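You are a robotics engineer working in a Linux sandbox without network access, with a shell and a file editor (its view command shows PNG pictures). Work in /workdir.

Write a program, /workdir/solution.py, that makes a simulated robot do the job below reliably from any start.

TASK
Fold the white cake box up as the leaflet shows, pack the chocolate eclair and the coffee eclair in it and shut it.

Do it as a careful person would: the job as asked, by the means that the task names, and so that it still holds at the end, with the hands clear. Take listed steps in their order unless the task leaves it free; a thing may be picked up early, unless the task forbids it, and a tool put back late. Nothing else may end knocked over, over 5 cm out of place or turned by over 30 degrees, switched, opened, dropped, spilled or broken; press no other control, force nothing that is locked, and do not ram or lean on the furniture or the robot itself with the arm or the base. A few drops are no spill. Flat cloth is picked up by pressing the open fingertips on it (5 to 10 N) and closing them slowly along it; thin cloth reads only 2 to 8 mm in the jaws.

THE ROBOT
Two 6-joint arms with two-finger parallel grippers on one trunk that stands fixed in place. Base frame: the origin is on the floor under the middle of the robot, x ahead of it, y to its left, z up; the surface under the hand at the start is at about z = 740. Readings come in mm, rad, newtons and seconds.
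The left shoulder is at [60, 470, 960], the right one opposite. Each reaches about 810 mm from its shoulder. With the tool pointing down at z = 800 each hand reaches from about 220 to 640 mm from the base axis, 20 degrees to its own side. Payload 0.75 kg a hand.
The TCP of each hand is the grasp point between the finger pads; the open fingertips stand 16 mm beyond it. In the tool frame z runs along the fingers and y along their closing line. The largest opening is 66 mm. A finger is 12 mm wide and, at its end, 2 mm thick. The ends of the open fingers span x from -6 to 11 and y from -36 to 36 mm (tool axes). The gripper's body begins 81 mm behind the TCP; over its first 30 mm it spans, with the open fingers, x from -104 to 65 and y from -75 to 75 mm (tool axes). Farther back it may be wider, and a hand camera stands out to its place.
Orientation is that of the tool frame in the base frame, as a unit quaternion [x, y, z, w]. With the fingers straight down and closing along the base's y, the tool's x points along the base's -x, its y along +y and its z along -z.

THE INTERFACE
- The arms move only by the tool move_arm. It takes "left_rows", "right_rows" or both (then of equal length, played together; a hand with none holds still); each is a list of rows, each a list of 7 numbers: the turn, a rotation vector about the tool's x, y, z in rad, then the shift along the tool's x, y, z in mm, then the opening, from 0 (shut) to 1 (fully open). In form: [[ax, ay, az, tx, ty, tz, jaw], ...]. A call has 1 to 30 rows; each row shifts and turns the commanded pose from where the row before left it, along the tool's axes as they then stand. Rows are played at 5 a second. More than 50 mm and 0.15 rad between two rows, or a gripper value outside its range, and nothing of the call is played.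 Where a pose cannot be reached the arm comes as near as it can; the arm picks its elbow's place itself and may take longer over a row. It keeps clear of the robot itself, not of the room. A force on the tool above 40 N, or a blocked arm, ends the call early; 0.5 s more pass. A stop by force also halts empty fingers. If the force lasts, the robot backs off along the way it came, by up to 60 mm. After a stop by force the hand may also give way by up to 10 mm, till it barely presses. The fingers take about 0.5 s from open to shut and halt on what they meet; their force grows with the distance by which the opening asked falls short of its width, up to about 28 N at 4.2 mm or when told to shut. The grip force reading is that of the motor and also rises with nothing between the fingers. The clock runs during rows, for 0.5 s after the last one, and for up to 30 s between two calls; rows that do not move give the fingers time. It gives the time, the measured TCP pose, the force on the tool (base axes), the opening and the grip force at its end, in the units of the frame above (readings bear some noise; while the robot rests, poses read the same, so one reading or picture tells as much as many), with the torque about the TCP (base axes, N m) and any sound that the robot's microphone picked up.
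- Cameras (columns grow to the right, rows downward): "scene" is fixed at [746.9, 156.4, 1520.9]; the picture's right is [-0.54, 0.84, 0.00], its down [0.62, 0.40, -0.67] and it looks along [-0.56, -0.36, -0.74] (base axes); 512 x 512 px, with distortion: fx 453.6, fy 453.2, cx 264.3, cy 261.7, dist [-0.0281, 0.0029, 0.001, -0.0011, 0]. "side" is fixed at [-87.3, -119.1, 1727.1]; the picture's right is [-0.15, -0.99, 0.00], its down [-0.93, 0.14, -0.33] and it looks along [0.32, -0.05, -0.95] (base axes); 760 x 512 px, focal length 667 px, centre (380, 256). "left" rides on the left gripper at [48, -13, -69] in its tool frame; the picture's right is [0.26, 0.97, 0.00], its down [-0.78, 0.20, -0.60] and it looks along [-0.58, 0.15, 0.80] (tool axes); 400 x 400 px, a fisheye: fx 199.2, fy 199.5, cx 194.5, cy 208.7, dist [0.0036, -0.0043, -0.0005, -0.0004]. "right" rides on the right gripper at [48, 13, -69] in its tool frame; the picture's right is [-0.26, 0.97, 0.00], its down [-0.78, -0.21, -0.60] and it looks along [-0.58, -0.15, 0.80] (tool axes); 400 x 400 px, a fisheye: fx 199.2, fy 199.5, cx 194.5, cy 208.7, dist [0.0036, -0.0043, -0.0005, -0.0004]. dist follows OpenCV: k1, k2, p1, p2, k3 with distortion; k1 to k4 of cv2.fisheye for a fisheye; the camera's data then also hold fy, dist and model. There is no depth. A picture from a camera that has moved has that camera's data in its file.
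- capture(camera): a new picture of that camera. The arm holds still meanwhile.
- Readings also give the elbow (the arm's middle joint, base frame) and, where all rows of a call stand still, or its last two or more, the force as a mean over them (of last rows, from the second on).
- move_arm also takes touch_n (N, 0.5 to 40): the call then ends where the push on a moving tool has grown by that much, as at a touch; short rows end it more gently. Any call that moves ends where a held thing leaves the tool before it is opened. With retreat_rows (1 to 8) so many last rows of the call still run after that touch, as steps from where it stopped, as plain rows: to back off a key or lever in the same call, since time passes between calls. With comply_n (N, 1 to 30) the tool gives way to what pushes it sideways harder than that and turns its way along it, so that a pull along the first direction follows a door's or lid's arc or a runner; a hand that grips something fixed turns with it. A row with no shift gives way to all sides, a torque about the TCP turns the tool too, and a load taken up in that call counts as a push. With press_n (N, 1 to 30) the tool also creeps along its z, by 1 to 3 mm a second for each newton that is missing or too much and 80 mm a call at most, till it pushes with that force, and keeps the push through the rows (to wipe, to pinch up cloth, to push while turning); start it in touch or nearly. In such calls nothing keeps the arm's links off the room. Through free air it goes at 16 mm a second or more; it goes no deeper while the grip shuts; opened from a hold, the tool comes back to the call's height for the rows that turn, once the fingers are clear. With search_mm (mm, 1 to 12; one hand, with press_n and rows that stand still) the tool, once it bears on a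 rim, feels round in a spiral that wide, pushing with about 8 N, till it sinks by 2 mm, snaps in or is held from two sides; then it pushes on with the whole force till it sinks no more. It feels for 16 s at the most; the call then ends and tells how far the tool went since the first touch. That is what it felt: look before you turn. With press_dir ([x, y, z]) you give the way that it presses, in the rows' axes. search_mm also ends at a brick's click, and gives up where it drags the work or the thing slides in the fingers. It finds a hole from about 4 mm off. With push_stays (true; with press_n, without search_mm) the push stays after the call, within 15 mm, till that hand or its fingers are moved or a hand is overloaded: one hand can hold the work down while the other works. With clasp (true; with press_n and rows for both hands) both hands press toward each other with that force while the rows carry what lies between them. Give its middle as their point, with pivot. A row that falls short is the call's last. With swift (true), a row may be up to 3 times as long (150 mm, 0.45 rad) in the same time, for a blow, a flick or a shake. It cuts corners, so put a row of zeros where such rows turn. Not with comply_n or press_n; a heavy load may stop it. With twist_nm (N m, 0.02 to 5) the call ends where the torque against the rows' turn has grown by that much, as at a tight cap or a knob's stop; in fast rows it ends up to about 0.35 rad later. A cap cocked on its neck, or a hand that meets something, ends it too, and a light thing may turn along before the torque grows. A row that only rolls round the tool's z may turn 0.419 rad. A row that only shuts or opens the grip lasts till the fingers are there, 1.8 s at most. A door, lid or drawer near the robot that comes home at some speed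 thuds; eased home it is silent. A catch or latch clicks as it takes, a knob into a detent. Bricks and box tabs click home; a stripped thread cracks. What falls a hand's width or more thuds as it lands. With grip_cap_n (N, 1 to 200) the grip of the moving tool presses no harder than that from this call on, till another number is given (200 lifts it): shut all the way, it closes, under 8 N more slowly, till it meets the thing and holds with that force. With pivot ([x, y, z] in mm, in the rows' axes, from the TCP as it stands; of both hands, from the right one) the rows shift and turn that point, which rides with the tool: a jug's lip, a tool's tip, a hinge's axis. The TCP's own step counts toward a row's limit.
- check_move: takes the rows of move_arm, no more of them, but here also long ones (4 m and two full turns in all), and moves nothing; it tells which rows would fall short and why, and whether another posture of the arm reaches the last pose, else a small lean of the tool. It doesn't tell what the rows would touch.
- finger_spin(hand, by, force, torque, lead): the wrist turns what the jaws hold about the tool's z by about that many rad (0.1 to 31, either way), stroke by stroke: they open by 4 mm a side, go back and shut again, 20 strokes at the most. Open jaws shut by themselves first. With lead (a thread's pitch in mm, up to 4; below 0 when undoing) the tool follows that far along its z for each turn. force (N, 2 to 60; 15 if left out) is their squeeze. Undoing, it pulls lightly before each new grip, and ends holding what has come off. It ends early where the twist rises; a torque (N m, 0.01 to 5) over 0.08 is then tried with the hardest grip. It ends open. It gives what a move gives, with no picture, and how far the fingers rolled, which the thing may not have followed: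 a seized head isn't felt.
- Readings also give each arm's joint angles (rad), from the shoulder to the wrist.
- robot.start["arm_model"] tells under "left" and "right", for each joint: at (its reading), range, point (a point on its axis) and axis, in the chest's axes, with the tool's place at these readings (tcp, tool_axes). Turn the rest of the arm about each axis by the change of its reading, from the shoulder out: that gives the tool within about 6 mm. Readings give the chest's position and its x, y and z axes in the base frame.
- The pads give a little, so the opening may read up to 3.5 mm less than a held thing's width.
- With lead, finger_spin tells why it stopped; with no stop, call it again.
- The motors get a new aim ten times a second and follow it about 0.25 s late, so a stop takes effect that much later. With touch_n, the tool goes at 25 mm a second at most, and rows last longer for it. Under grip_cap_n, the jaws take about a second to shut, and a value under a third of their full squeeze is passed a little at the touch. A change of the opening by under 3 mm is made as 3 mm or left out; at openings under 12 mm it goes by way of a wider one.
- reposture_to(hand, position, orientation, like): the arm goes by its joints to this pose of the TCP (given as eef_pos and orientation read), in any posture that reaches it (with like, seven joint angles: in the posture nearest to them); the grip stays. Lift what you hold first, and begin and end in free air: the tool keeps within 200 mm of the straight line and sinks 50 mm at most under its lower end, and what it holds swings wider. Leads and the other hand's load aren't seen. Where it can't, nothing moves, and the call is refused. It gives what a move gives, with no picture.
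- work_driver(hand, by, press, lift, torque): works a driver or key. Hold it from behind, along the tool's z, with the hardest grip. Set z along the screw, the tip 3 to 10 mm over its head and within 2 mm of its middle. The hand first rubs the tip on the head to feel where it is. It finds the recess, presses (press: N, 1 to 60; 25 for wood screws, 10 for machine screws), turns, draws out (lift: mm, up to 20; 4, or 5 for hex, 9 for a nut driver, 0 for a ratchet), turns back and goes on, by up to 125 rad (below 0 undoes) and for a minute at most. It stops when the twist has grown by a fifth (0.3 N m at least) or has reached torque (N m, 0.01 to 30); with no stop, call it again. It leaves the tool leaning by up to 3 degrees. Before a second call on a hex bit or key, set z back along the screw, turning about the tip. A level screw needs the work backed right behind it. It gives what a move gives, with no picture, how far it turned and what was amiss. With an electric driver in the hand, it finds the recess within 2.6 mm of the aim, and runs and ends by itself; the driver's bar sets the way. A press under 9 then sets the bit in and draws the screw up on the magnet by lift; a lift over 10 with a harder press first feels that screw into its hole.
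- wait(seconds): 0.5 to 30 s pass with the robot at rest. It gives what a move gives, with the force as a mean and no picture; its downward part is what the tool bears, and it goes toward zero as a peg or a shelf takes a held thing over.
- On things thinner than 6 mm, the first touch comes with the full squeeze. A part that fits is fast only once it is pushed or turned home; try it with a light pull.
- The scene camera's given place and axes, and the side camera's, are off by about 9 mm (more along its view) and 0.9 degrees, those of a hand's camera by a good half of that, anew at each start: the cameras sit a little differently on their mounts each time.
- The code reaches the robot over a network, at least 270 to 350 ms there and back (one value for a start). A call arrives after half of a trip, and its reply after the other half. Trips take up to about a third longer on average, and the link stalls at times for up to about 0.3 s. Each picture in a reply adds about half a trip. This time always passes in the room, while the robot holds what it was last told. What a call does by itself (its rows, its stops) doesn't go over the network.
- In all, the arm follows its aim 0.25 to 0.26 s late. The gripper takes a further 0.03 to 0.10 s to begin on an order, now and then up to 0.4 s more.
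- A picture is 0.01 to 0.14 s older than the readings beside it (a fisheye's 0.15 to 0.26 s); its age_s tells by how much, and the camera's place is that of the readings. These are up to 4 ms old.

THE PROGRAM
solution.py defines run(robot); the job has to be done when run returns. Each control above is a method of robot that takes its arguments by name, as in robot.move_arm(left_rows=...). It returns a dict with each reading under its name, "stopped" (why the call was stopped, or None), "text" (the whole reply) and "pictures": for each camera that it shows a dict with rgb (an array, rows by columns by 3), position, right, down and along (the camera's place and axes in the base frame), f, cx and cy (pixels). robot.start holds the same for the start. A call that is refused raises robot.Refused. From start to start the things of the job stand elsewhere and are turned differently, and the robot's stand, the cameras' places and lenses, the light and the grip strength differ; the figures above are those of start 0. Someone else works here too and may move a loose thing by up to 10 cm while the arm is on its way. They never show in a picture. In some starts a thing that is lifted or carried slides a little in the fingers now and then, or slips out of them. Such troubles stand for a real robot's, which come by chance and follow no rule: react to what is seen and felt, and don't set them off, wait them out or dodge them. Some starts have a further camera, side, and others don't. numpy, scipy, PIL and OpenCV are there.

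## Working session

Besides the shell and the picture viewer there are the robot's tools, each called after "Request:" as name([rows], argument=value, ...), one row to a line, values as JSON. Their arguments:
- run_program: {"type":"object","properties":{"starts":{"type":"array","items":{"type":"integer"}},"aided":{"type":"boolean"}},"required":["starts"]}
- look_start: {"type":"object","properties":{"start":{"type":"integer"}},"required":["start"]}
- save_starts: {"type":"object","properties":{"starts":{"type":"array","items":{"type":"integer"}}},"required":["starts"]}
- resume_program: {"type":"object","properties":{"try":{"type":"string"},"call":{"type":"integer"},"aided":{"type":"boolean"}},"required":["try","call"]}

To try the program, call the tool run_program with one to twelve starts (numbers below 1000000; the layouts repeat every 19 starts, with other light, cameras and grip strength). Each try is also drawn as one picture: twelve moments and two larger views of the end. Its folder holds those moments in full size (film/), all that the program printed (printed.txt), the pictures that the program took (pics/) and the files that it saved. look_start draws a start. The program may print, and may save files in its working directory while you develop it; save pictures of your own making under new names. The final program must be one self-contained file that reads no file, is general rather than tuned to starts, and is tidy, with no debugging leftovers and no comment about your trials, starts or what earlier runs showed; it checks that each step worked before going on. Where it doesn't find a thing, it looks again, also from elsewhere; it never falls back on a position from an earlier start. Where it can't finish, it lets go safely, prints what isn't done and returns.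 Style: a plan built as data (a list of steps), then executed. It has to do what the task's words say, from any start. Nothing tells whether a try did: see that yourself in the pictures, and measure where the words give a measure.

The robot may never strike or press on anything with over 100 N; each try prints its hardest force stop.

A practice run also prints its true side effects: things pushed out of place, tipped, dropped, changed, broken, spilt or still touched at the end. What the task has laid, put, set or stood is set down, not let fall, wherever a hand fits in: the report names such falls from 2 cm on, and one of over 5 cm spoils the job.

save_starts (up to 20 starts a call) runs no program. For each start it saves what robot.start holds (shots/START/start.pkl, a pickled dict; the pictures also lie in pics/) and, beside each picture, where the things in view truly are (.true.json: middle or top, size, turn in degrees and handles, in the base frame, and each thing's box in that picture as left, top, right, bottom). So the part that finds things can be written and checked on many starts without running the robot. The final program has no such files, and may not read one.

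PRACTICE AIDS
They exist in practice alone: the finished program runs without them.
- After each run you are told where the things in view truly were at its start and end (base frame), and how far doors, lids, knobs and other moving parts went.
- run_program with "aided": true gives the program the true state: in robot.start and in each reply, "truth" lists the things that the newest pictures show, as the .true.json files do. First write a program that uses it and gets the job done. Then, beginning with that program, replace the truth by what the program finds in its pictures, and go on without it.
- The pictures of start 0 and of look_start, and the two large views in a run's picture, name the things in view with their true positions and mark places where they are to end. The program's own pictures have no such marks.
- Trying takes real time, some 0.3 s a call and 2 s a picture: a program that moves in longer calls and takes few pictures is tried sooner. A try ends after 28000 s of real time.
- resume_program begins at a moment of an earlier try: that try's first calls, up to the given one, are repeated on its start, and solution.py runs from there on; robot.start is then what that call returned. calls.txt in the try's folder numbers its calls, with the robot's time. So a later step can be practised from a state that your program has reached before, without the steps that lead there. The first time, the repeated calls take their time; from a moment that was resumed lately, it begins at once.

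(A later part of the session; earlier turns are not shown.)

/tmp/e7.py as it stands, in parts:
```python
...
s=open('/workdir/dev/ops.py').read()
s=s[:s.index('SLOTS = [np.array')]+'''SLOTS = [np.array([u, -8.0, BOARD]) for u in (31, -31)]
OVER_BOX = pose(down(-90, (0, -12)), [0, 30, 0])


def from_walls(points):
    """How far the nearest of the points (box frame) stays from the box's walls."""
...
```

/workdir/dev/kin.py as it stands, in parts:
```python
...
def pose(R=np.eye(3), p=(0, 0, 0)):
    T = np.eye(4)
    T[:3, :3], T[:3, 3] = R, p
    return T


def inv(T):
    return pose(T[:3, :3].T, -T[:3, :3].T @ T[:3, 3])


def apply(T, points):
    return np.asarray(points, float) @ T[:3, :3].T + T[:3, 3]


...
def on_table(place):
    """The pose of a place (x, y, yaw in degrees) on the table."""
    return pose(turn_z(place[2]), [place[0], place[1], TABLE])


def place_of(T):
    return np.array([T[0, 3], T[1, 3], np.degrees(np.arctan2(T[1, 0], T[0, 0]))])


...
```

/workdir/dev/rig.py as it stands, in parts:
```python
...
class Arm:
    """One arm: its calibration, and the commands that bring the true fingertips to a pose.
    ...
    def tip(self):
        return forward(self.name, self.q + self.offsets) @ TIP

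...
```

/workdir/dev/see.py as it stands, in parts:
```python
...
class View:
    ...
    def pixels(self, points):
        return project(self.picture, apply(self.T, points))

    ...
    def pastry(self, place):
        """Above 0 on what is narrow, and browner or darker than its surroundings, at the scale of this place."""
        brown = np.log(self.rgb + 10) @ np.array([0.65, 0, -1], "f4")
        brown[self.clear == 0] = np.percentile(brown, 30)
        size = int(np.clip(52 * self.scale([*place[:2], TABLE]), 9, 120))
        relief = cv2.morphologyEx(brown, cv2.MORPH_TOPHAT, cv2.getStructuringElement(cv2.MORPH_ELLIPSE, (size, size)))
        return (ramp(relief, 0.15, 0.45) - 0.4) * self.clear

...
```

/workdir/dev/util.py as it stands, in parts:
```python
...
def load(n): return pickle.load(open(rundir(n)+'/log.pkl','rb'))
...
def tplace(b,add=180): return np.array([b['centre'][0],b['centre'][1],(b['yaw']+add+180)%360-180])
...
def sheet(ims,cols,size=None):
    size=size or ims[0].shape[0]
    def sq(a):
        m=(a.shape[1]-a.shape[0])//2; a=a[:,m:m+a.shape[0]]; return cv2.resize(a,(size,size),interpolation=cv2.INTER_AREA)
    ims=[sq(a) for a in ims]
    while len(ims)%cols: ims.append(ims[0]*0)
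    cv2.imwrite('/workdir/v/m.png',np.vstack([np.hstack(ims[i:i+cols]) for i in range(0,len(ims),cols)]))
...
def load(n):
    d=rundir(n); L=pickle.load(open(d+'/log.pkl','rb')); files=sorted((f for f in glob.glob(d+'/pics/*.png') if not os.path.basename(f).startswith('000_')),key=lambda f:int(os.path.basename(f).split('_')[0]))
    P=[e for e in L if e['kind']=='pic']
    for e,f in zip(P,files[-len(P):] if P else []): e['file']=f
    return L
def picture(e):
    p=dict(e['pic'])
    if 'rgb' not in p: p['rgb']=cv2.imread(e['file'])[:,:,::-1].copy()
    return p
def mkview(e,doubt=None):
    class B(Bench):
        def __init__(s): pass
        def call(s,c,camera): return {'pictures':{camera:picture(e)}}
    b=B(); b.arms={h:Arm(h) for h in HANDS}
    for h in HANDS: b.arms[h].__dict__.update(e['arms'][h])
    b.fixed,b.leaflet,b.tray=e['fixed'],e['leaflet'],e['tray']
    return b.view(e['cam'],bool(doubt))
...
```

Request:
run_program(starts=[101,115,107,100,118,110,106,103], aided=true)

```text
start 101: the program ran to its end; ended at 448 s after 214 calls; force stops 0; side effects: none; picture: runs/075_start101/film.png
truly, at the start (base frame, mm): white cake box middle [345.0, -47.0, 741.0], turned 164.0 degrees; chocolate eclair middle [354.0, 220.0, 756.0], turned 67.0 degrees; white cake box inside top [345.0, -49.0, 743.0], turned 164.0 degrees; coffee eclair middle [384.0, 290.0, 756.0], turned 67.0 degrees; white cake box back wall middle [314.0, -154.0, 741.0], turned to -0.0 degrees (shut 90.0, open 0.0); white cake box left side middle [447.0, -77.0, 741.0], turned to -0.0 degrees (shut 90.0, open 0.0); small baking tray middle [369.0, 255.0, 745.0], turned 67.0 degrees; white cake box left back ear middle [416.0, -183.0, 741.0], turned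 to 0.0 degrees (shut 90.0, open 0.0); white cake box right side middle [244.0, -17.0, 741.0], turned to -0.0 degrees (shut 90.0, open 0.0); white cake box right back ear middle [212.0, -123.0, 741.0], turned to 0.0 degrees (shut 90.0, open 0.0); white cake box front wall middle [377.0, 60.0, 741.0], turned to -0.0 degrees (shut 90.0, open 0.0); white cake box wall top middle [385.0, 86.0, 741.0], turned to -0.0 degrees (shut 90.0, open 0.0); white cake box left front ear middle [479.0, 31.0, 741.0], turned to -0.0 degrees (shut 90.0, open 0.0); white cake box lid middle [284.0, -255.0, 741.0], turned to 0.0 degrees (shut 90.0, open 0.0); white cake box right front ear middle [276.0, 91.0, 741.0], turned to -0.0 degrees (shut 90.0, open 0.0); white cake box inner wall middle [393.0, 113.0, 741.0], turned to 0.0 degrees (shut 90.0, open 0.0)
truly, at the end (base frame, mm): white cake box middle [345.0, -47.0, 741.0], turned 164.0 degrees; chocolate eclair middle [316.0, -42.0, 755.0], turned 164.0 degrees; white cake box inside top [345.0, -49.0, 743.0], turned 164.0 degrees; coffee eclair middle [378.0, -60.0, 755.0], turned -15.0 degrees; white cake box front wall middle [377.0, 60.0, 741.0], turned to 0.0 degrees (shut 90.0, open 0.0); white cake box wall top middle [385.0, 86.0, 741.0], turned to 0.0 degrees (shut 90.0, open 0.0); white cake box right side middle [244.0, -17.0, 741.0], turned to 0.0 degrees (shut 90.0, open 0.0); white cake box left side middle [447.0, -77.0, 741.0], turned to 0.0 degrees (shut 90.0, open 0.0); white cake box right front ear middle [276.0, 91.0, 741.0], turned to 0.0 degrees (shut 90.0, open 0.0); white cake box left front ear middle [479.0, 31.0, 741.0], turned to 0.0 degrees (shut 90.0, open 0.0); white cake box inner wall middle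 [393.0, 113.0, 741.0], turned to 0.0 degrees (shut 90.0, open 0.0); white cake box back wall middle [314.0, -154.0, 741.0], turned to 0.0 degrees (shut 90.0, open 0.0); white cake box right back ear middle [212.0, -123.0, 741.0], turned to 0.0 degrees (shut 90.0, open 0.0); white cake box left back ear middle [416.0, -183.0, 741.0], turned to 0.0 degrees (shut 90.0, open 0.0); white cake box lid middle [284.0, -255.0, 741.0], turned to -0.0 degrees (shut 90.0, open 0.0); white cake box lid flap middle [255.0, -353.0, 741.0], turned to -0.0 degrees (shut 90.0, open 0.0)
truly, parts that move: white cake box back wall turns from 90 (shut) to 0 (open) degrees: -0 at the start, -0 to -0 on the way, 0 at the end; white cake box left side turns from 90 (shut) to 0 (open) degrees: -0 at the start, -0 to -0 on the way, 0 at the end; white cake box left back ear turns from 90 (shut) to 0 (open) degrees: 0 at the start, 0 to 0 on the way, 0 at the end; white cake box right side turns from 90 (shut) to 0 (open) degrees: -0 at the start, -0 to -0 on the way, 0 at the end; white cake box right back ear turns from 90 (shut) to 0 (open) degrees: 0 at the start, 0 to 0 on the way, 0 at the end; white cake box front wall turns from 90 (shut) to 0 (open) degrees: -0 at the start, -0 to -0 on the way, 0 at the end; white cake box wall top turns from 90 (shut) to 0 (open) degrees: -0 at the start, -0 to -0 on the way, 0 at the end; white cake box left front ear turns from 90 (shut) to 0 (open) degrees: -0 at the start, -0 to -0 on the way, 0 at the end
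pack the first eclair: the eclair is no longer where it was seen
pack the first eclair: the eclair is no longer where it was seen
pack the first eclair: the eclair is no longer where it was seen
False
pack the second eclair: the eclair is no longer where it was seen
True

start 115: the program ran to its end; ended at 357 s after 149 calls; force stops 0; side effects: none; picture: runs/075_start115/film.png
truly, at the start (base frame, mm): white cake box middle [317.0, -82.0, 741.0], turned 165.0 degrees; chocolate eclair middle [384.0, 335.0, 756.0], turned -143.0 degrees; white cake box inside top [316.0, -84.0, 743.0], turned 165.0 degrees; coffee eclair middle [324.0, 289.0, 756.0], turned -143.0 degrees; small baking tray middle [354.0, 312.0, 745.0], turned -143.0 degrees; white cake box right side middle [214.0, -55.0, 741.0], turned to 0.0 degrees (shut 90.0, open 0.0); white cake box front wall middle [346.0, 25.0, 741.0], turned to -0.0 degrees (shut 90.0, open 0.0); white cake box right front ear middle [244.0, 54.0, 741.0], turned to -0.0 degrees (shut 90.0, open 0.0); white cake box inner wall middle [360.0, 78.0, 741.0], turned to 0.0 degrees (shut 90.0, open 0.0); white cake box wall top middle [353.0, 52.0, 741.0], turned to -0.0 degrees (shut 90.0, open 0.0); white cake box back wall middle [287.0, -190.0, 741.0], turned to -0.0 degrees (shut 90.0, open 0.0); white cake box left side middle [419.0, -110.0, 741.0], turned to 0.0 degrees (shut 90.0, open 0.0); white cake box right back ear middle [185.0, -161.0, 741.0], turned to 0.0 degrees (shut 90.0, open 0.0); white cake box left front ear middle [449.0, -2.0, 741.0], turned to -0.0 degrees (shut 90.0, open 0.0); white cake box left back ear middle [390.0, -217.0, 741.0], turned to 0.0 degrees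 (shut 90.0, open 0.0); white cake box lid middle [259.0, -292.0, 741.0], turned to 0.0 degrees (shut 90.0, open 0.0)
truly, at the end (base frame, mm): white cake box middle [317.0, -82.0, 741.0], turned 165.0 degrees; chocolate eclair middle [286.0, -81.0, 755.0], turned -16.0 degrees; white cake box inside top [316.0, -84.0, 743.0], turned 165.0 degrees; coffee eclair middle [294.0, 188.0, 752.0], turned -143.0 degrees; white cake box lid flap middle [233.0, -390.0, 741.0], turned to -0.0 degrees (shut 90.0, open 0.0); small baking tray middle [354.0, 312.0, 745.0], turned -143.0 degrees; white cake box left lid wing middle [351.0, -320.0, 741.0], turned to 0.0 degrees (shut 90.0, open 0.0); white cake box lid middle [259.0, -292.0, 741.0], turned to -0.0 degrees (shut 90.0, open 0.0); white cake box right lid wing middle [166.0, -270.0, 741.0], turned to 0.0 degrees (shut 90.0, open 0.0); white cake box left back ear middle [390.0, -217.0, 741.0], turned to 0.0 degrees (shut 90.0, open 0.0); white cake box back wall middle [287.0, -190.0, 741.0], turned to 0.0 degrees (shut 90.0, open 0.0); white cake box right back ear middle [185.0, -161.0, 741.0], turned to 0.0 degrees (shut 90.0, open 0.0)
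truly, parts that move: white cake box right side turns from 90 (shut) to 0 (open) degrees: 0 at the start, 0 to 0 on the way, 0 at the end; white cake box front wall turns from 90 (shut) to 0 (open) degrees: -0 at the start, -0 to -0 on the way, -0 at the end; white cake box right front ear turns from 90 (shut) to 0 (open) degrees: -0 at the start, -0 to -0 on the way, 0 at the end; white cake box inner wall turns from 90 (shut) to 0 (open) degrees: 0 at the start, 0 to 0 on the way, -0 at the end; white cake box wall top turns from 90 (shut) to 0 (open) degrees: -0 at the start, -0 to -0 on the way, -0 at the end; white cake box back wall turns from 90 (shut) to 0 (open) degrees: -0 at the start, -0 to -0 on the way, 0 at the end; white cake box left side turns from 90 (shut) to 0 (open) degrees: 0 at the start, 0 to 0 on the way, 0 at the end; white cake box right back ear turns from 90 (shut) to 0 (open) degrees: 0 at the start, 0 to 0 on the way, 0 at the end
True
pack the second eclair: no loose eclair is in sight
pack the second eclair: no loose eclair is in sight
pack the second eclair: no loose eclair is in sight
False

start 107: the program ran to its end; ended at 119 s after 51 calls; force stops 0; side effects: none; picture: runs/075_start107/film.png
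truly, at the start (base frame, mm): white cake box middle [284.0, -47.0, 741.0], turned -173.0 degrees; chocolate eclair middle [365.0, 324.0, 756.0], turned -164.0 degrees; white cake box inside top [284.0, -49.0, 743.0], turned -173.0 degrees; coffee eclair middle [292.0, 302.0, 756.0], turned -164.0 degrees; white cake box front wall middle [271.0, 63.0, 741.0], turned to -0.0 degrees (shut 90.0, open 0.0); white cake box wall top middle [267.0, 91.0, 741.0], turned to -0.0 degrees (shut 90.0, open 0.0); white cake box left side middle [389.0, -35.0, 741.0], turned to -0.0 degrees (shut 90.0, open 0.0); white cake box right side middle [178.0, -60.0, 741.0], turned to -0.0 degrees (shut 90.0, open 0.0); white cake box left front ear middle [376.0, 77.0, 741.0], turned to -0.0 degrees (shut 90.0, open 0.0); white cake box inner wall middle [264.0, 118.0, 741.0], turned to 0.0 degrees (shut 90.0, open 0.0); white cake box right front ear middle [165.0, 52.0, 741.0], turned to -0.0 degrees (shut 90.0, open 0.0); white cake box back wall middle [297.0, -158.0, 741.0], turned to -0.0 degrees (shut 90.0, open 0.0); white cake box left back ear middle [402.0, -145.0, 741.0], turned to 0.0 degrees (shut 90.0, open 0.0); white cake box right back ear middle [191.0, -169.0, 741.0], turned to 0.0 degrees (shut 90.0, open 0.0); small baking tray middle [328.0, 313.0, 745.0], turned -164.0 degrees; cake box leaflet middle [578.0, -92.0, 873.0], turned -85.0 degrees
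truly, at the end (base frame, mm): white cake box middle [284.0, -47.0, 741.0], turned -173.0 degrees; chocolate eclair middle [365.0, 324.0, 756.0], turned -164.0 degrees; white cake box inside top [284.0, -49.0, 743.0], turned -173.0 degrees; coffee eclair middle [292.0, 302.0, 756.0], turned -164.0 degrees; white cake box lid flap middle [321.0, -364.0, 741.0], turned to 0.0 degrees (shut 90.0, open 0.0); small baking tray middle [328.0, 313.0, 745.0], turned -164.0 degrees; white cake box right lid wing middle [214.0, -277.0, 741.0], turned to 0.0 degrees (shut 90.0, open 0.0); white cake box lid middle [309.0, -263.0, 741.0], turned to 0.0 degrees (shut 90.0, open 0.0); white cake box left lid wing middle [405.0, -255.0, 741.0], turned to 0.0 degrees (shut 90.0, open 0.0); white cake box back wall middle [297.0, -158.0, 741.0], turned to -0.0 degrees (shut 90.0, open 0.0); white cake box right back ear middle [191.0, -169.0, 741.0], turned to 0.0 degrees (shut 90.0, open 0.0); white cake box left back ear middle [402.0, -145.0, 741.0], turned to 0.0 degrees (shut 90.0, open 0.0); white cake box inner wall middle [264.0, 118.0, 741.0], turned to 0.0 degrees (shut 90.0, open 0.0)
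truly, parts that move: white cake box front wall turns from 90 (shut) to 0 (open) degrees: -0 at the start, -0 to -0 on the way, -0 at the end; white cake box wall top turns from 90 (shut) to 0 (open) degrees: -0 at the start, -0 to -0 on the way, -0 at the end; white cake box left side turns from 90 (shut) to 0 (open) degrees: -0 at the start, -0 to -0 on the way, -0 at the end; white cake box right side turns from 90 (shut) to 0 (open) degrees: -0 at the start, -0 to -0 on the way, -0 at the end; white cake box left front ear turns from 90 (shut) to 0 (open) degrees: -0 at the start, -0 to -0 on the way, -0 at the end; white cake box inner wall turns from 90 (shut) to 0 (open) degrees: 0 at the start, 0 to 0 on the way, 0 at the end; white cake box right front ear turns from 90 (shut) to 0 (open) degrees: -0 at the start, -0 to -0 on the way, -0 at the end; white cake box back wall turns from 90 (shut) to 0 (open) degrees: -0 at the start, -0 to -0 on the way, -0 at the end
Traceback (most recent call last):
  File "solution.py", line 2059, in run
    try: globals().get('experiment', _run)(robot)
         ~~~~~~~~~~~~~~~~~~~~~~~~~~~~~~~~~^^^^^^^
  File "solution.py", line 2067, in experiment
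    bench.park("right"); bench.observe("left")
                         ~~~~~~~~~~~~~^^^^^^^^
  File "solution.py", line 1989, in observe
    try: _observe(s, *hands)
         ~~~~~~~~^^^^^^^^^^^
  File "solution.py", line 1050, in observe
    raise Blocked("the box does not look as expected")
<run_path>.Blocked: the box does not look as expected

start 100: the program ran to its end; ended at 603 s after 285 calls; force stops 0; side effects: none; picture: runs/075_start100/film.png
truly, at the start (base frame, mm): white cake box middle [456.0, -298.0, 741.0], turned -176.0 degrees; chocolate eclair middle [453.0, 111.0, 756.0], turned -146.0 degrees; white cake box inside top [456.0, -300.0, 743.0], turned -176.0 degrees; coffee eclair middle [390.0, 68.0, 756.0], turned -146.0 degrees; white cake box back wall middle [465.0, -409.0, 741.0], turned to -0.0 degrees (shut 90.0, open 0.0); white cake box right back ear middle [359.0, -416.0, 741.0], turned to 0.0 degrees (shut 90.0, open 0.0); white cake box right side middle [350.0, -306.0, 741.0], turned to 0.0 degrees (shut 90.0, open 0.0); small baking tray middle [422.0, 89.0, 745.0], turned -146.0 degrees; white cake box lid middle [472.0, -515.0, 741.0], turned to 0.0 degrees (shut 90.0, open 0.0); white cake box left back ear middle [570.0, -400.0, 741.0], turned to 0.0 degrees (shut 90.0, open 0.0); white cake box right lid wing middle [377.0, -525.0, 741.0], turned to 0.0 degrees (shut 90.0, open 0.0); white cake box left side middle [562.0, -290.0, 741.0], turned to 0.0 degrees (shut 90.0, open 0.0); white cake box front wall middle [448.0, -187.0, 741.0], turned to -0.0 degrees (shut 90.0, open 0.0); white cake box right front ear middle [342.0, -194.0, 741.0], turned to -0.0 degrees (shut 90.0, open 0.0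); white cake box left lid wing middle [568.0, -511.0, 741.0], turned to 0.0 degrees (shut 90.0, open 0.0); white cake box wall top middle [446.0, -159.0, 741.0], turned to -0.0 degrees (shut 90.0, open 0.0)
truly, at the end (base frame, mm): white cake box middle [456.0, -298.0, 741.0], turned -176.0 degrees; chocolate eclair middle [460.0, 100.0, 756.0], turned -137.0 degrees; white cake box inside top [456.0, -300.0, 743.0], turned -176.0 degrees; coffee eclair middle [334.0, 9.0, 752.0], turned -144.0 degrees; white cake box right back ear middle [359.0, -416.0, 741.0], turned to 0.0 degrees (shut 90.0, open 0.0); white cake box right lid wing middle [377.0, -525.0, 741.0], turned to 0.0 degrees (shut 90.0, open 0.0); white cake box right side middle [350.0, -306.0, 741.0], turned to 0.0 degrees (shut 90.0, open 0.0); white cake box back wall middle [465.0, -409.0, 741.0], turned to -0.0 degrees (shut 90.0, open 0.0); white cake box lid middle [472.0, -515.0, 741.0], turned to 0.0 degrees (shut 90.0, open 0.0); white cake box lid flap middle [480.0, -616.0, 741.0], turned to 0.0 degrees (shut 90.0, open 0.0); white cake box right front ear middle [342.0, -194.0, 741.0], turned to -0.0 degrees (shut 90.0, open 0.0); white cake box left lid wing middle [568.0, -511.0, 741.0], turned to 0.0 degrees (shut 90.0, open 0.0); white cake box left back ear middle [570.0, -400.0, 741.0], turned to 0.0 degrees (shut 90.0, open 0.0); white cake box front wall middle [448.0, -187.0, 741.0], turned to -0.0 degrees (shut 90.0, open 0.0); white cake box left side middle [562.0, -290.0, 741.0], turned to 0.0 degrees (shut 90.0, open 0.0); white cake box wall top middle [446.0, -159.0, 741.0], turned to -0.0 degrees (shut 90.0, open 0.0)
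truly, parts that move: white cake box back wall turns from 90 (shut) to 0 (open) degrees: -0 at the start, -0 to -0 on the way, -0 at the end; white cake box right back ear turns from 90 (shut) to 0 (open) degrees: 0 at the start, 0 to 0 on the way, 0 at the end; white cake box right side turns from 90 (shut) to 0 (open) degrees: 0 at the start, 0 to 0 on the way, 0 at the end; white cake box lid turns from 90 (shut) to 0 (open) degrees: 0 at the start, 0 to 0 on the way, 0 at the end; white cake box left back ear turns from 90 (shut) to 0 (open) degrees: 0 at the start, 0 to 0 on the way, 0 at the end; white cake box right lid wing turns from 90 (shut) to 0 (open) degrees: 0 at the start, 0 to 0 on the way, 0 at the end; white cake box left side turns from 90 (shut) to 0 (open) degrees: 0 at the start, 0 to 0 on the way, 0 at the end; white cake box front wall turns from 90 (shut) to 0 (open) degrees: -0 at the start, -0 to -0 on the way, -0 at the end
pack the first eclair: out of the left hand's reach
pack the first eclair: out of the left hand's reach
pack the first eclair: out of the left hand's reach
False
pack the second eclair: out of the left hand's reach
pack the second eclair: out of the left hand's reach
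pack the second eclair: out of the left hand's reach
False

start 118: the program ran to its end; ended at 545 s after 268 calls; force stops 0; side effects: none; picture: runs/075_start118/film.png
truly, at the start (base frame, mm): white cake box middle [461.0, -240.0, 741.0], turned 164.0 degrees; chocolate eclair middle [530.0, 117.0, 756.0], turned 178.0 degrees; white cake box inside top [461.0, -242.0, 743.0], turned 164.0 degrees; coffee eclair middle [455.0, 120.0, 756.0], turned 178.0 degrees; small baking tray middle [493.0, 118.0, 745.0], turned 178.0 degrees; white cake box back wall middle [431.0, -347.0, 741.0], turned to -0.0 degrees (shut 90.0, open 0.0); white cake box right side middle [359.0, -211.0, 741.0], turned to 0.0 degrees (shut 90.0, open 0.0); white cake box right back ear middle [329.0, -317.0, 741.0], turned to 0.0 degrees (shut 90.0, open 0.0); white cake box right front ear middle [390.0, -103.0, 741.0], turned to -0.0 degrees (shut 90.0, open 0.0); white cake box inner wall middle [507.0, -80.0, 741.0], turned to 0.0 degrees (shut 90.0, open 0.0); white cake box left side middle [563.0, -269.0, 741.0], turned to 0.0 degrees (shut 90.0, open 0.0); white cake box left back ear middle [533.0, -375.0, 741.0], turned to 0.0 degrees (shut 90.0, open 0.0); white cake box wall top middle [500.0, -106.0, 741.0], turned to -0.0 degrees (shut 90.0, open 0.0); white cake box front wall middle [492.0, -133.0, 741.0], turned to -0.0 degrees (shut 90.0, open 0.0); white cake box lid middle [402.0, -449.0, 741.0], turned to 0.0 degrees (shut 90.0, open 0.0); white cake box right lid wing middle [309.0, -426.0, 741.0], turned to 0.0 degrees (shut 90.0, open 0.0)
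truly, at the end (base frame, mm): white cake box middle [461.0, -240.0, 741.0], turned 164.0 degrees; chocolate eclair middle [499.0, 127.0, 756.0], turned -174.0 degrees; white cake box inside top [461.0, -242.0, 743.0], turned 164.0 degrees; coffee eclair middle [374.0, 118.0, 752.0], turned -179.0 degrees; white cake box right lid wing middle [309.0, -426.0, 741.0], turned to 0.0 degrees (shut 90.0, open 0.0); white cake box lid flap middle [374.0, -546.0, 741.0], turned to 0.0 degrees (shut 90.0, open 0.0); white cake box lid middle [402.0, -449.0, 741.0], turned to 0.0 degrees (shut 90.0, open 0.0); white cake box right back ear middle [329.0, -317.0, 741.0], turned to 0.0 degrees (shut 90.0, open 0.0); white cake box back wall middle [431.0, -347.0, 741.0], turned to -0.0 degrees (shut 90.0, open 0.0); white cake box left lid wing middle [493.0, -478.0, 741.0], turned to 0.0 degrees (shut 90.0, open 0.0); white cake box left back ear middle [533.0, -375.0, 741.0], turned to 0.0 degrees (shut 90.0, open 0.0); white cake box right side middle [359.0, -211.0, 741.0], turned to 0.0 degrees (shut 90.0, open 0.0); white cake box left side middle [563.0, -269.0, 741.0], turned to 0.0 degrees (shut 90.0, open 0.0)
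truly, parts that move: white cake box back wall turns from 90 (shut) to 0 (open) degrees: -0 at the start, -0 to -0 on the way, -0 at the end; white cake box right side turns from 90 (shut) to 0 (open) degrees: 0 at the start, 0 to 0 on the way, 0 at the end; white cake box right back ear turns from 90 (shut) to 0 (open) degrees: 0 at the start, 0 to 0 on the way, 0 at the end; white cake box right front ear turns from 90 (shut) to 0 (open) degrees: -0 at the start, -0 to -0 on the way, -0 at the end; white cake box inner wall turns from 90 (shut) to 0 (open) degrees: 0 at the start, 0 to 0 on the way, 0 at the end; white cake box left side turns from 90 (shut) to 0 (open) degrees: 0 at the start, 0 to 0 on the way, 0 at the end; white cake box left back ear turns from 90 (shut) to 0 (open) degrees: 0 at the start, 0 to 0 on the way, 0 at the end; white cake box wall top turns from 90 (shut) to 0 (open) degrees: -0 at the start, -0 to -0 on the way, -0 at the end
pack the first eclair: the eclair is no longer where it was seen
pack the first eclair: out of the left hand's reach
pack the first eclair: out of the left hand's reach
False
pack the second eclair: out of the left hand's reach
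pack the second eclair: out of the left hand's reach
pack the second eclair: out of the left hand's reach
False

start 110: the program ran to its end; ended at 563 s after 255 calls; force stops 0; side effects: none; picture: runs/075_start110/film.png
truly, at the start (base frame, mm): white cake box middle [467.0, -165.0, 741.0], turned 172.0 degrees; chocolate eclair middle [382.0, 147.0, 756.0], turned 2.0 degrees; white cake box inside top [467.0, -167.0, 743.0], turned 172.0 degrees; coffee eclair middle [458.0, 149.0, 756.0], turned 2.0 degrees; small baking tray middle [420.0, 148.0, 745.0], turned 2.0 degrees; white cake box right front ear middle [378.0, -39.0, 741.0], turned to -0.0 degrees (shut 90.0, open 0.0); white cake box right side middle [362.0, -150.0, 741.0], turned to 0.0 degrees (shut 90.0, open 0.0); white cake box inner wall middle [491.0, 0.0, 741.0], turned to 0.0 degrees (shut 90.0, open 0.0); white cake box right back ear middle [347.0, -260.0, 741.0], turned to 0.0 degrees (shut 90.0, open 0.0); white cake box wall top middle [487.0, -27.0, 741.0], turned to -0.0 degrees (shut 90.0, open 0.0); white cake box front wall middle [483.0, -55.0, 741.0], turned to -0.0 degrees (shut 90.0, open 0.0); white cake box back wall middle [451.0, -275.0, 741.0], turned to -0.0 degrees (shut 90.0, open 0.0); white cake box right lid wing middle [341.0, -370.0, 741.0], turned to 0.0 degrees (shut 90.0, open 0.0); white cake box lid middle [437.0, -380.0, 741.0], turned to 0.0 degrees (shut 90.0, open 0.0); white cake box left side middle [572.0, -180.0, 741.0], turned to 0.0 degrees (shut 90.0, open 0.0); white cake box left front ear middle [588.0, -69.0, 741.0], turned to -0.0 degrees (shut 90.0, open 0.0)
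truly, at the end (base frame, mm): white cake box middle [467.0, -165.0, 741.0], turned 172.0 degrees; chocolate eclair middle [383.0, 145.0, 756.0], turned 5.0 degrees; white cake box inside top [467.0, -167.0, 743.0], turned 172.0 degrees; coffee eclair middle [531.0, 166.0, 752.0], turned 2.0 degrees; white cake box right lid wing middle [341.0, -370.0, 741.0], turned to 0.0 degrees (shut 90.0, open 0.0); white cake box lid flap middle [422.0, -481.0, 741.0], turned to 0.0 degrees (shut 90.0, open 0.0); white cake box lid middle [437.0, -380.0, 741.0], turned to 0.0 degrees (shut 90.0, open 0.0); white cake box right back ear middle [347.0, -260.0, 741.0], turned to 0.0 degrees (shut 90.0, open 0.0); white cake box back wall middle [451.0, -275.0, 741.0], turned to -0.0 degrees (shut 90.0, open 0.0); white cake box left lid wing middle [531.0, -397.0, 741.0], turned to 0.0 degrees (shut 90.0, open 0.0); white cake box right side middle [362.0, -150.0, 741.0], turned to 0.0 degrees (shut 90.0, open 0.0); white cake box left back ear middle [556.0, -290.0, 741.0], turned to 0.0 degrees (shut 90.0, open 0.0); small baking tray middle [430.0, 147.0, 745.0], turned 2.0 degrees
truly, parts that move: white cake box right front ear turns from 90 (shut) to 0 (open) degrees: -0 at the start, -0 to -0 on the way, -0 at the end; white cake box right side turns from 90 (shut) to 0 (open) degrees: 0 at the start, 0 to 0 on the way, 0 at the end; white cake box inner wall turns from 90 (shut) to 0 (open) degrees: 0 at the start, 0 to 0 on the way, 0 at the end; white cake box right back ear turns from 90 (shut) to 0 (open) degrees: 0 at the start, 0 to 0 on the way, 0 at the end; white cake box wall top turns from 90 (shut) to 0 (open) degrees: -0 at the start, -0 to -0 on the way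, -0 at the end; white cake box front wall turns from 90 (shut) to 0 (open) degrees: -0 at the start, -0 to -0 on the way, -0 at the end; white cake box back wall turns from 90 (shut) to 0 (open) degrees: -0 at the start, -0 to -0 on the way, -0 at the end; white cake box right lid wing turns from 90 (shut) to 0 (open) degrees: 0 at the start, 0 to 0 on the way, 0 at the end
pack the first eclair: the eclair is no longer where it was seen
pack the first eclair: the eclair is no longer where it was seen
pack the first eclair: the eclair is no longer where it was seen
False
pack the second eclair: out of the left hand's reach
pack the second eclair: the jaws hold no eclair
pack the second eclair: the jaws hold no eclair
False

start 106: the program ran to its end; ended at 465 s after 201 calls; force stops 0; side effects: none; picture: runs/075_start106/film.png
truly, at the start (base frame, mm): white cake box middle [358.0, -158.0, 741.0], turned 164.0 degrees; chocolate eclair middle [452.0, 274.0, 756.0], turned -147.0 degrees; white cake box inside top [357.0, -160.0, 743.0], turned 164.0 degrees; coffee eclair middle [389.0, 233.0, 756.0], turned -147.0 degrees; white cake box left side middle [460.0, -188.0, 741.0], turned to -0.0 degrees (shut 90.0, open 0.0); white cake box back wall middle [327.0, -265.0, 741.0], turned to -0.0 degrees (shut 90.0, open 0.0); white cake box left back ear middle [429.0, -294.0, 741.0], turned to 0.0 degrees (shut 90.0, open 0.0); white cake box right side middle [256.0, -129.0, 741.0], turned to 0.0 degrees (shut 90.0, open 0.0); white cake box front wall middle [389.0, -51.0, 741.0], turned to -0.0 degrees (shut 90.0, open 0.0); white cake box right back ear middle [225.0, -236.0, 741.0], turned to 0.0 degrees (shut 90.0, open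 0.0); white cake box left front ear middle [491.0, -80.0, 741.0], turned to -0.0 degrees (shut 90.0, open 0.0); white cake box wall top middle [396.0, -25.0, 741.0], turned to -0.0 degrees (shut 90.0, open 0.0); white cake box right front ear middle [287.0, -21.0, 741.0], turned to -0.0 degrees (shut 90.0, open 0.0); white cake box inner wall middle [404.0, 2.0, 741.0], turned to 0.0 degrees (shut 90.0, open 0.0); small baking tray middle [420.0, 253.0, 745.0], turned -147.0 degrees; white cake box lid middle [298.0, -367.0, 741.0], turned to -0.0 degrees (shut 90.0, open 0.0)
truly, at the end (base frame, mm): white cake box middle [358.0, -158.0, 741.0], turned 164.0 degrees; chocolate eclair middle [325.0, -158.0, 755.0], turned -16.0 degrees; white cake box inside top [357.0, -160.0, 743.0], turned 164.0 degrees; coffee eclair middle [309.0, 202.0, 752.0], turned -147.0 degrees; white cake box lid flap middle [270.0, -465.0, 741.0], turned to 0.0 degrees (shut 90.0, open 0.0); white cake box lid middle [298.0, -367.0, 741.0], turned to -0.0 degrees (shut 90.0, open 0.0); white cake box left lid wing middle [389.0, -397.0, 741.0], turned to 0.0 degrees (shut 90.0, open 0.0); white cake box right lid wing middle [205.0, -344.0, 741.0], turned to 0.0 degrees (shut 90.0, open 0.0); white cake box back wall middle [327.0, -265.0, 741.0], turned to 0.0 degrees (shut 90.0, open 0.0); white cake box left back ear middle [429.0, -294.0, 741.0], turned to 0.0 degrees (shut 90.0, open 0.0); white cake box right back ear middle [225.0, -236.0, 741.0], turned to 0.0 degrees (shut 90.0, open 0.0); small baking tray middle [422.0, 254.0, 745.0], turned -147.0 degrees; white cake box left side middle [460.0, -188.0, 741.0], turned to 0.0 degrees (shut 90.0, open 0.0); white cake box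 right side middle [256.0, -129.0, 741.0], turned to 0.0 degrees (shut 90.0, open 0.0)
truly, parts that move: white cake box left side turns from 90 (shut) to 0 (open) degrees: -0 at the start, -0 to -0 on the way, 0 at the end; white cake box back wall turns from 90 (shut) to 0 (open) degrees: -0 at the start, -0 to -0 on the way, 0 at the end; white cake box left back ear turns from 90 (shut) to 0 (open) degrees: 0 at the start, 0 to 0 on the way, 0 at the end; white cake box right side turns from 90 (shut) to 0 (open) degrees: 0 at the start, 0 to 0 on the way, 0 at the end; white cake box front wall turns from 90 (shut) to 0 (open) degrees: -0 at the start, -0 to -0 on the way, 0 at the end; white cake box right back ear turns from 90 (shut) to 0 (open) degrees: 0 at the start, 0 to 0 on the way, 0 at the end; white cake box left front ear turns from 90 (shut) to 0 (open) degrees: -0 at the start, -0 to -0 on the way, -0 at the end; white cake box wall top turns from 90 (shut) to 0 (open) degrees: -0 at the start, -0 to -0 on the way, -0 at the end
pack the first eclair: the eclair is no longer where it was seen
True
pack the second eclair: the eclair is no longer where it was seen
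pack the second eclair: the eclair is no longer where it was seen
pack the second eclair: the jaws hold no eclair
False

start 103: the program ran to its end; ended at 605 s after 269 calls; force stops 0; side effects: none; picture: runs/075_start103/film.png
truly, at the start (base frame, mm): white cake box middle [379.0, -308.0, 741.0], turned -173.0 degrees; chocolate eclair middle [426.0, 165.0, 756.0], turned -113.0 degrees; white cake box inside top [380.0, -310.0, 743.0], turned -173.0 degrees; coffee eclair middle [397.0, 95.0, 756.0], turned -113.0 degrees; cake box leaflet middle [620.0, -350.0, 873.0], turned -89.0 degrees; white cake box left side middle [485.0, -296.0, 741.0], turned to 0.0 degrees (shut 90.0, open 0.0); white cake box left back ear middle [498.0, -406.0, 741.0], turned to 0.0 degrees (shut 90.0, open 0.0); white cake box back wall middle [393.0, -419.0, 741.0], turned to -0.0 degrees (shut 90.0, open 0.0); small baking tray middle [411.0, 130.0, 745.0], turned -113.0 degrees; white cake box front wall middle [366.0, -198.0, 741.0], turned to -0.0 degrees (shut 90.0, open 0.0); white cake box left front ear middle [471.0, -184.0, 741.0], turned to -0.0 degrees (shut 90.0, open 0.0); white cake box right side middle [274.0, -321.0, 741.0], turned to 0.0 degrees (shut 90.0, open 0.0); white cake box wall top middle [363.0, -170.0, 741.0], turned to -0.0 degrees (shut 90.0, open 0.0); white cake box inner wall middle [360.0, -143.0, 741.0], turned to 0.0 degrees (shut 90.0, open 0.0); white cake box right back ear middle [287.0, -431.0, 741.0], turned to 0.0 degrees (shut 90.0, open 0.0); white cake box lid middle [405.0, -524.0, 741.0], turned to 0.0 degrees (shut 90.0, open 0.0)
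truly, at the end (base frame, mm): white cake box middle [379.0, -308.0, 741.0], turned -173.0 degrees; chocolate eclair middle [435.0, 159.0, 756.0], turned -99.0 degrees; white cake box inside top [380.0, -310.0, 743.0], turned -173.0 degrees; coffee eclair middle [359.0, 24.0, 752.0], turned -111.0 degrees; white cake box right back ear middle [287.0, -431.0, 741.0], turned to 0.0 degrees (shut 90.0, open 0.0); white cake box right lid wing middle [310.0, -539.0, 741.0], turned to 0.0 degrees (shut 90.0, open 0.0); white cake box back wall middle [393.0, -419.0, 741.0], turned to -0.0 degrees (shut 90.0, open 0.0); white cake box lid middle [405.0, -524.0, 741.0], turned to 0.0 degrees (shut 90.0, open 0.0); white cake box right side middle [274.0, -321.0, 741.0], turned to 0.0 degrees (shut 90.0, open 0.0); white cake box lid flap middle [417.0, -625.0, 741.0], turned to 0.0 degrees (shut 90.0, open 0.0); white cake box left lid wing middle [501.0, -516.0, 741.0], turned to 0.0 degrees (shut 90.0, open 0.0); white cake box left back ear middle [498.0, -406.0, 741.0], turned to 0.0 degrees (shut 90.0, open 0.0); white cake box right front ear middle [261.0, -209.0, 741.0], turned to -0.0 degrees (shut 90.0, open 0.0); white cake box left side middle [485.0, -296.0, 741.0], turned to 0.0 degrees (shut 90.0, open 0.0); white cake box front wall middle [366.0, -198.0, 741.0], turned to -0.0 degrees (shut 90.0, open 0.0); cake box leaflet middle [620.0, -350.0, 873.0], turned -89.0 degrees
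truly, parts that move: white cake box left side turns from 90 (shut) to 0 (open) degrees: 0 at the start, 0 to 0 on the way, 0 at the end; white cake box left back ear turns from 90 (shut) to 0 (open) degrees: 0 at the start, 0 to 0 on the way, 0 at the end; white cake box back wall turns from 90 (shut) to 0 (open) degrees: -0 at the start, -0 to -0 on the way, -0 at the end; white cake box front wall turns from 90 (shut) to 0 (open) degrees: -0 at the start, -0 to -0 on the way, -0 at the end; white cake box left front ear turns from 90 (shut) to 0 (open) degrees: -0 at the start, -0 to -0 on the way, -0 at the end; white cake box right side turns from 90 (shut) to 0 (open) degrees: 0 at the start, 0 to 0 on the way, 0 at the end; white cake box wall top turns from 90 (shut) to 0 (open) degrees: -0 at the start, -0 to -0 on the way, -0 at the end; white cake box inner wall turns from 90 (shut) to 0 (open) degrees: 0 at the start, 0 to 0 on the way, 0 at the end
pack the first eclair: out of the left hand's reach
pack the first eclair: out of the left hand's reach
pack the first eclair: out of the left hand's reach
False
pack the second eclair: out of the left hand's reach
pack the second eclair: out of the left hand's reach
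pack the second eclair: out of the left hand's reach
False
```

```bash
cd /workdir/dev && cat > el.py <<'EOF'
# el.py RUN: survey errors and eclair finds
exec(open('/workdir/dev/h.py').read())
for d in sorted(glob.glob(f'/workdir/runs/{int(sys.argv[1]):03d}_*')):
    key=f"{int(sys.argv[1])}.{d.split('start')[1]}"; L=load(key)
    a=[e for e in L if e['kind']=='acted' and e['step']==0][-1]; tr=a['truth']; dB=on_table(a['box']['place'])@inv(on_table(tplace(tr['box'])))
    p=[e for e in L if e['kind']=='pic' and e['n']<=a['n']][-1]
    et=p['tray']-place_of(dB@on_table(tplace(tr['small baking tray'],0))); et[2]=(et[2]+90)%180-90
    lf=tr['cake box leaflet']; el=p['leaflet']-place_of(dB@on_table(tplace(lf,90))@pose(p=[-96,0,0]))
    print(key,f"{a['t']:.0f}s",list(p['fixed']),'box',a['box']['place']-tplace(tr['box']),'tray',et,'leaf',el); out=''
    for i,e in enumerate(L):
        if e['kind']=='eclair':
            p=[x for x in L[:i] if x['kind']=='pic'][-1]; fn=[s.split(':')[0] for s in p['stack'] if s.split(':')[0] not in('call','view','<listcomp>')][0]
            if fn=='count_packed' and e['found'][1]<.3: continue
            ts={n[:3]:place_of(dB@on_table(tplace(t,0))) for n,t in e['truth'].items() if 'eclair' in n}
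            n,t=min(ts.items(),key=lambda t:np.linalg.norm(t[1][:2]-e['found'][0][:2])); x=place_of(inv(on_table(t))@on_table(e['found'][0])); x[2]=(x[2]+90)%180-90
            out+=f" {e['n']}{fn[0]}{e['args'][1][0]} {e['found'][1]:.2f}"+(f"{n}({x[0]:.0f},{x[1]:.0f},{x[2]:.0f})" if np.hypot(*x[:2])<50 else '--')
        if e['kind'] in('blocked','acted') and out: print('  ',out,'|',e.get('why','')[:20]); out=''
EOF
python el.py 75
```

```text
75.100 107s ['scene', 'side'] box [-3.3 -1.  -0. ] tray [-0.1 -0.3  0.7] leaf [ 5.2 -2.3 -1. ]
    55t21 0.74cof(-3,5,1) 57t7 0.72cof(-4,7,-1) 79f126 0.67cho(-1,2,-2) 82t21 0.72cho(-3,7,-0) 84t7 0.71cho(-3,7,-2) | out of the left hand
    114f126 0.69cho(-1,2,-3) 117t21 0.76cho(-2,6,-1) 119t7 0.70cho(-3,7,-1) | out of the left hand
    149f126 0.70cho(-1,2,-2) 152t21 0.61cho(-1,5,-2) 156t7 0.71cho(-2,5,-1) | out of the left hand
    186f126 0.69cho(-1,3,-2) 189t21 0.58cho(-3,5,-1) 193t7 0.63cho(-4,4,-1) | out of the left hand
    223f126 0.68cho(-0,4,-2) 226t21 0.57cho(-3,3,-0) 230t7 0.63cho(-3,2,-2) | out of the left hand
    260f126 0.67cho(0,4,-2) 263t21 0.62cho(-1,2,-2) 265t7 0.56cho(-2,2,-2) | out of the left hand
75.101 113s ['side', 'scene'] box [-3.6 -0.2 -0.7] tray [-2.3 -0.4  0.3] leaf [ 3.   8.7 -0.3]
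    55t21 0.86cof(-1,3,0) 59t7 0.70cof(-2,3,-1) 75f126 0.64cof(-5,6,1) 78t21 0.39cof(-10,5,-20) 80t7 0.53cof(-1,-0,1) | the eclair is no lon
    97f126 0.64cof(-4,5,-0) 100t21 0.37cof(-10,4,-20) 103t7 0.55cof(-1,1,1) | the eclair is no lon
    120f126 0.64cof(-5,5,-0) 123t21 0.34cof(-10,3,-20) 125t7 0.56cof(-0,0,1) | the eclair is no lon
    142f126 0.63cof(-5,6,-0) 145t21 0.37cof(-11,4,-20) 148t7 0.54cof(-1,-2,2) | the eclair is no lon
    165f126 0.71cho(1,3,-1) 167t21 0.64cho(-3,1,0) 170t7 0.51cho(-3,2,-2) 188c63 0.87cho(-1,0,1) | 
    190c63 0.86cho(0,-0,1) 192f126 0.62cof(-5,6,-0) 194t21 0.57cof(-3,3,1) 196t7 0.58cof(-8,3,-4) 214c63 0.85cho(-0,-1,1) 214c63 0.97cof(-3,2,1) | 
75.103 104s ['scene'] box [-7.  -0.1 -0.4] tray [ 1.3 -0.5  0. ] leaf [1.9 1.9 0.4]
    51t21 0.84cof(2,4,1) 54t7 0.82cof(-0,4,0) 74f126 0.87cho(1,2,1) 77t21 0.78cho(1,6,0) 80t7 0.78cho(1,6,0) | out of the left hand
    108f126 0.86cho(1,3,-0) 111t21 0.72cho(1,5,-0) 114t7 0.81cho(-0,5,-0) | out of the left hand
    142f126 0.84cho(1,1,0) 145t21 0.78cho(2,5,0) 147t7 0.81cho(2,3,-2) | out of the left hand
    175f126 0.79cho(1,4,1) 178t21 0.80cho(2,5,-0) 181t7 0.75cho(0,3,-2) | out of the left hand
    209f126 0.80cho(0,3,1) 212t21 0.79cho(2,5,-1) 216t7 0.72cho(1,3,-2) | out of the left hand
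    244f126 0.81cho(1,3,1) 246t21 0.78cho(2,4,0) 250t7 0.68cho(2,3,0) | out of the left hand
75.106 110s ['scene'] box [-1.7 -3.9 -0.4] tray [-1.5 -2.5  2.1] leaf [ 8.   0.4 -0.6]
    49t21 0.64cof(-1,1,-1) 51t7 0.70cof(-0,1,-2) 70f126 0.83cho(-1,0,-1) 72t21 0.32cho(4,-19,-21) 74t7 0.40cho(-1,-20,5) | the eclair is no lon
    90f126 0.82cho(-1,1,-1) 92t21 0.56cho(-1,1,1) 96t7 0.60cho(-1,1,1) 113c63 0.68cho(-3,2,-2) | 
    115c63 0.69cho(-2,1,-1) 118f126 0.38cof(-24,-2,1) 120f126 0.30-- 122f126 0.27-- 124f126 0.24-- 126f126 0.29-- 129t21 0.43cof(-26,4,-13) 133t7 0.44cof(-17,2,1) | the eclair is no lon
    147c63 0.68cho(-2,1,2) 150f126 0.37cof(-25,-7,17) 152f126 0.30-- 154f126 0.27-- 156f126 0.24-- 158f126 0.29-- 160t21 0.47cof(-20,3,-3) 162t7 0.34cof(-22,4,-17) | the eclair is no lon
    175c63 0.71cho(-2,2,-2) 178f126 0.36cof(-26,-7,15) 180f126 0.29-- 182f126 0.26-- 184f126 0.23-- 186f126 0.30-- 188t21 0.49cof(-20,5,-3) 190t7 0.36cof(-19,2,-2) | the jaws hold no ecl
75.107 112s [] box [-1.4  3.4 -0.1] tray [-3.5 -3.9  0.1] leaf [-1.6  5.8 -0.9]
75.110 135s ['scene'] box [0.6 0.9 0.2] tray [-2.3 -2.2  0.5] leaf [-18.3 175.2  14.8]
    65t21 0.54cof(1,-3,-1) 68t7 0.55cof(4,-2,-8) 89f126 0.52cho(-1,-2,1) 91f126 0.36cho(-5,-33,-16) 93f126 0.63cof(-22,4,1) 96t21 0.44cof(-18,-9,-15) 98t7 0.51cof(-24,-15,1) | the eclair is no lon
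    114f126 0.55cho(-2,-2,-1) 116f126 0.35cho(-0,-36,27) 118f126 0.64cof(-22,5,1) 121t21 0.41cof(-17,-8,-15) 123t7 0.53cof(-24,-15,1) | the eclair is no lon
    139f126 0.57cho(-2,-3,-1) 141f126 0.40cho(-1,-29,-12) 143f126 0.61cof(-22,4,1) 146t21 0.47cof(-18,-8,-15) 148t7 0.52cof(-24,-15,1) | the eclair is no lon
    164f126 0.61cho(-1,-2,0) 167t21 0.62cho(1,-2,0) 170t7 0.58cho(1,-1,0) | out of the left hand
    197f126 0.52cho(-1,-23,-2) 199f126 0.39cho(-2,-29,-14) 201f126 0.60cof(-19,3,1) 203f126 0.43cof(-13,-2,6) 205f126 0.28-- 208t21 0.52cof(-12,-6,-0) 211t7 0.50cof(-11,-3,-11) | the jaws hold no ecl
    231f126 0.42cof(-7,-2,-4) 233f126 0.37cho(-2,-29,-14) 235f126 0.51cof(-8,3,4) 237f126 0.64cof(-7,-0,-4) 240t21 0.63cof(-6,-5,0) 244t7 0.67cof(-6,-4,0) | the jaws hold no ecl
75.115 124s [] box [-7.3 -1.8 -0.2] tray [-3.8 -1.9 -0.8] leaf [ 0.1  8.6 -1.8]
    58t21 0.80cof(0,1,0) 60t7 0.62cof(0,1,0) 75f126 0.90cho(2,1,-1) 77t21 0.76cho(1,-1,-1) 79t7 0.60cho(-0,0,2) 95c63 0.89cho(-1,0,0) | 
    97c63 0.89cho(-1,0,0) 99f126 0.21-- 101f126 0.30cof(29,11,0) 103f126 0.14-- 105f126 0.28cof(-23,-1,0) 107f126 0.16-- | no loose eclair is i
    116c63 0.89cho(-1,0,0) 118f126 0.21-- 120f126 0.31cof(29,13,2) 122f126 0.13-- 124f126 0.25cof(-23,1,-1) 126f126 0.16-- | no loose eclair is i
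    135c63 0.88cho(-1,1,0) 137f126 0.24-- 139f126 0.31cof(29,12,2) 141f126 0.11-- 143f126 0.28cof(-23,-3,0) 145f126 0.16-- | no loose eclair is i
75.118 106s ['side', 'scene'] box [-3.8 -2.7 -0.7] tray [-0.4 -1.6  0.1] leaf [ 5.3  5.9 -1.3]
    53t21 0.84cof(3,2,0) 57t7 0.85cof(2,1,0) 79f126 0.81cho(2,2,0) 82t21 0.79cho(2,1,0) 86t7 0.16cho(-29,19,-60) | the eclair is no lon
    104f126 0.83cho(3,-0,-1) 107t21 0.84cho(2,-0,0) 109t7 0.84cho(1,1,-1) | out of the left hand
    138f126 0.82cho(3,1,-2) 141t21 0.81cho(2,1,-1) 144t7 0.80cho(1,1,-2) | out of the left hand
    173f126 0.80cho(3,-1,-0) 176t21 0.82cho(2,-1,-0) 178t7 0.84cho(1,1,-2) | out of the left hand
    207f126 0.83cho(3,0,-1) 210t21 0.81cho(2,0,0) 213t7 0.86cho(1,0,0) | out of the left hand
    242f126 0.82cho(3,-0,-1) 245t21 0.80cho(3,0,1) 249t7 0.85cho(2,0,-1) | out of the left hand
```

```bash
cd /workdir/dev && cat > /tmp/t.py <<'EOF'
exec(open('/workdir/dev/h.py').read())
def P(key,n): return [e for e in load(key) if e['kind']=='pic' and e['n']==n][0]
ims=[];ims2=[]
for key,n in (('75.101',78),('75.106',72),('75.106',129),('75.110',96),('75.115',101),('75.118',86)):
    p=P(key,n); v=mkview(p); e=[e for e in load(key) if e['kind']=='eclair' and e['n']==n][0]
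    im=v.picture['rgb'][:,:,::-1].copy(); cv2.polylines(im,[v.pixels(apply(on_table(e['found'][0]),[[-16,-52,16],[16,-52,16],[16,52,16],[-16,52,16]])).astype('i4')],True,(255,0,0),1)
    ims.append(im); ims2.append(cv2.cvtColor(np.clip(100+250*v.pastry(e['args'][0]),0,255).astype('u1'),cv2.COLOR_GRAY2BGR))
sheet(ims[:3]+ims2[:3]+ims[3:]+ims2[3:],3,360)
last=None
for e in load('75.118'):
    if e['kind']=='move' and 'chocolate eclair' in e['truth']:
        c=e['truth']['chocolate eclair']['centre']
        if c!=last and e['n']<110: A=Arm('left');A.__dict__.update(e['arms']['left']); print(e['n'],c,A.tip()[:3,3],e['stack'][2:5])
        last=c
EOF
python /tmp/t.py
```

```text
1 [530.0, 117.0, 756.0] [387.9 139.5 950.9] ['lookouts:1231', 'look_round:1237', 'survey:1290']
58 [531.0, 116.0, 756.0] [455.  113.5 758.2] ['take_eclair:1790', 'experiment:2071', 'run:2059']
62 [531.0, 117.0, 756.0] [451.6 120.6 813.2] ['rise:562', 'set_down:1805', 'experiment:2077']
83 [492.0, 130.0, 756.0] [529.4 113.9 792.7] ['take_eclair:1790', 'pack_eclair:1824', 'act:2027']
```

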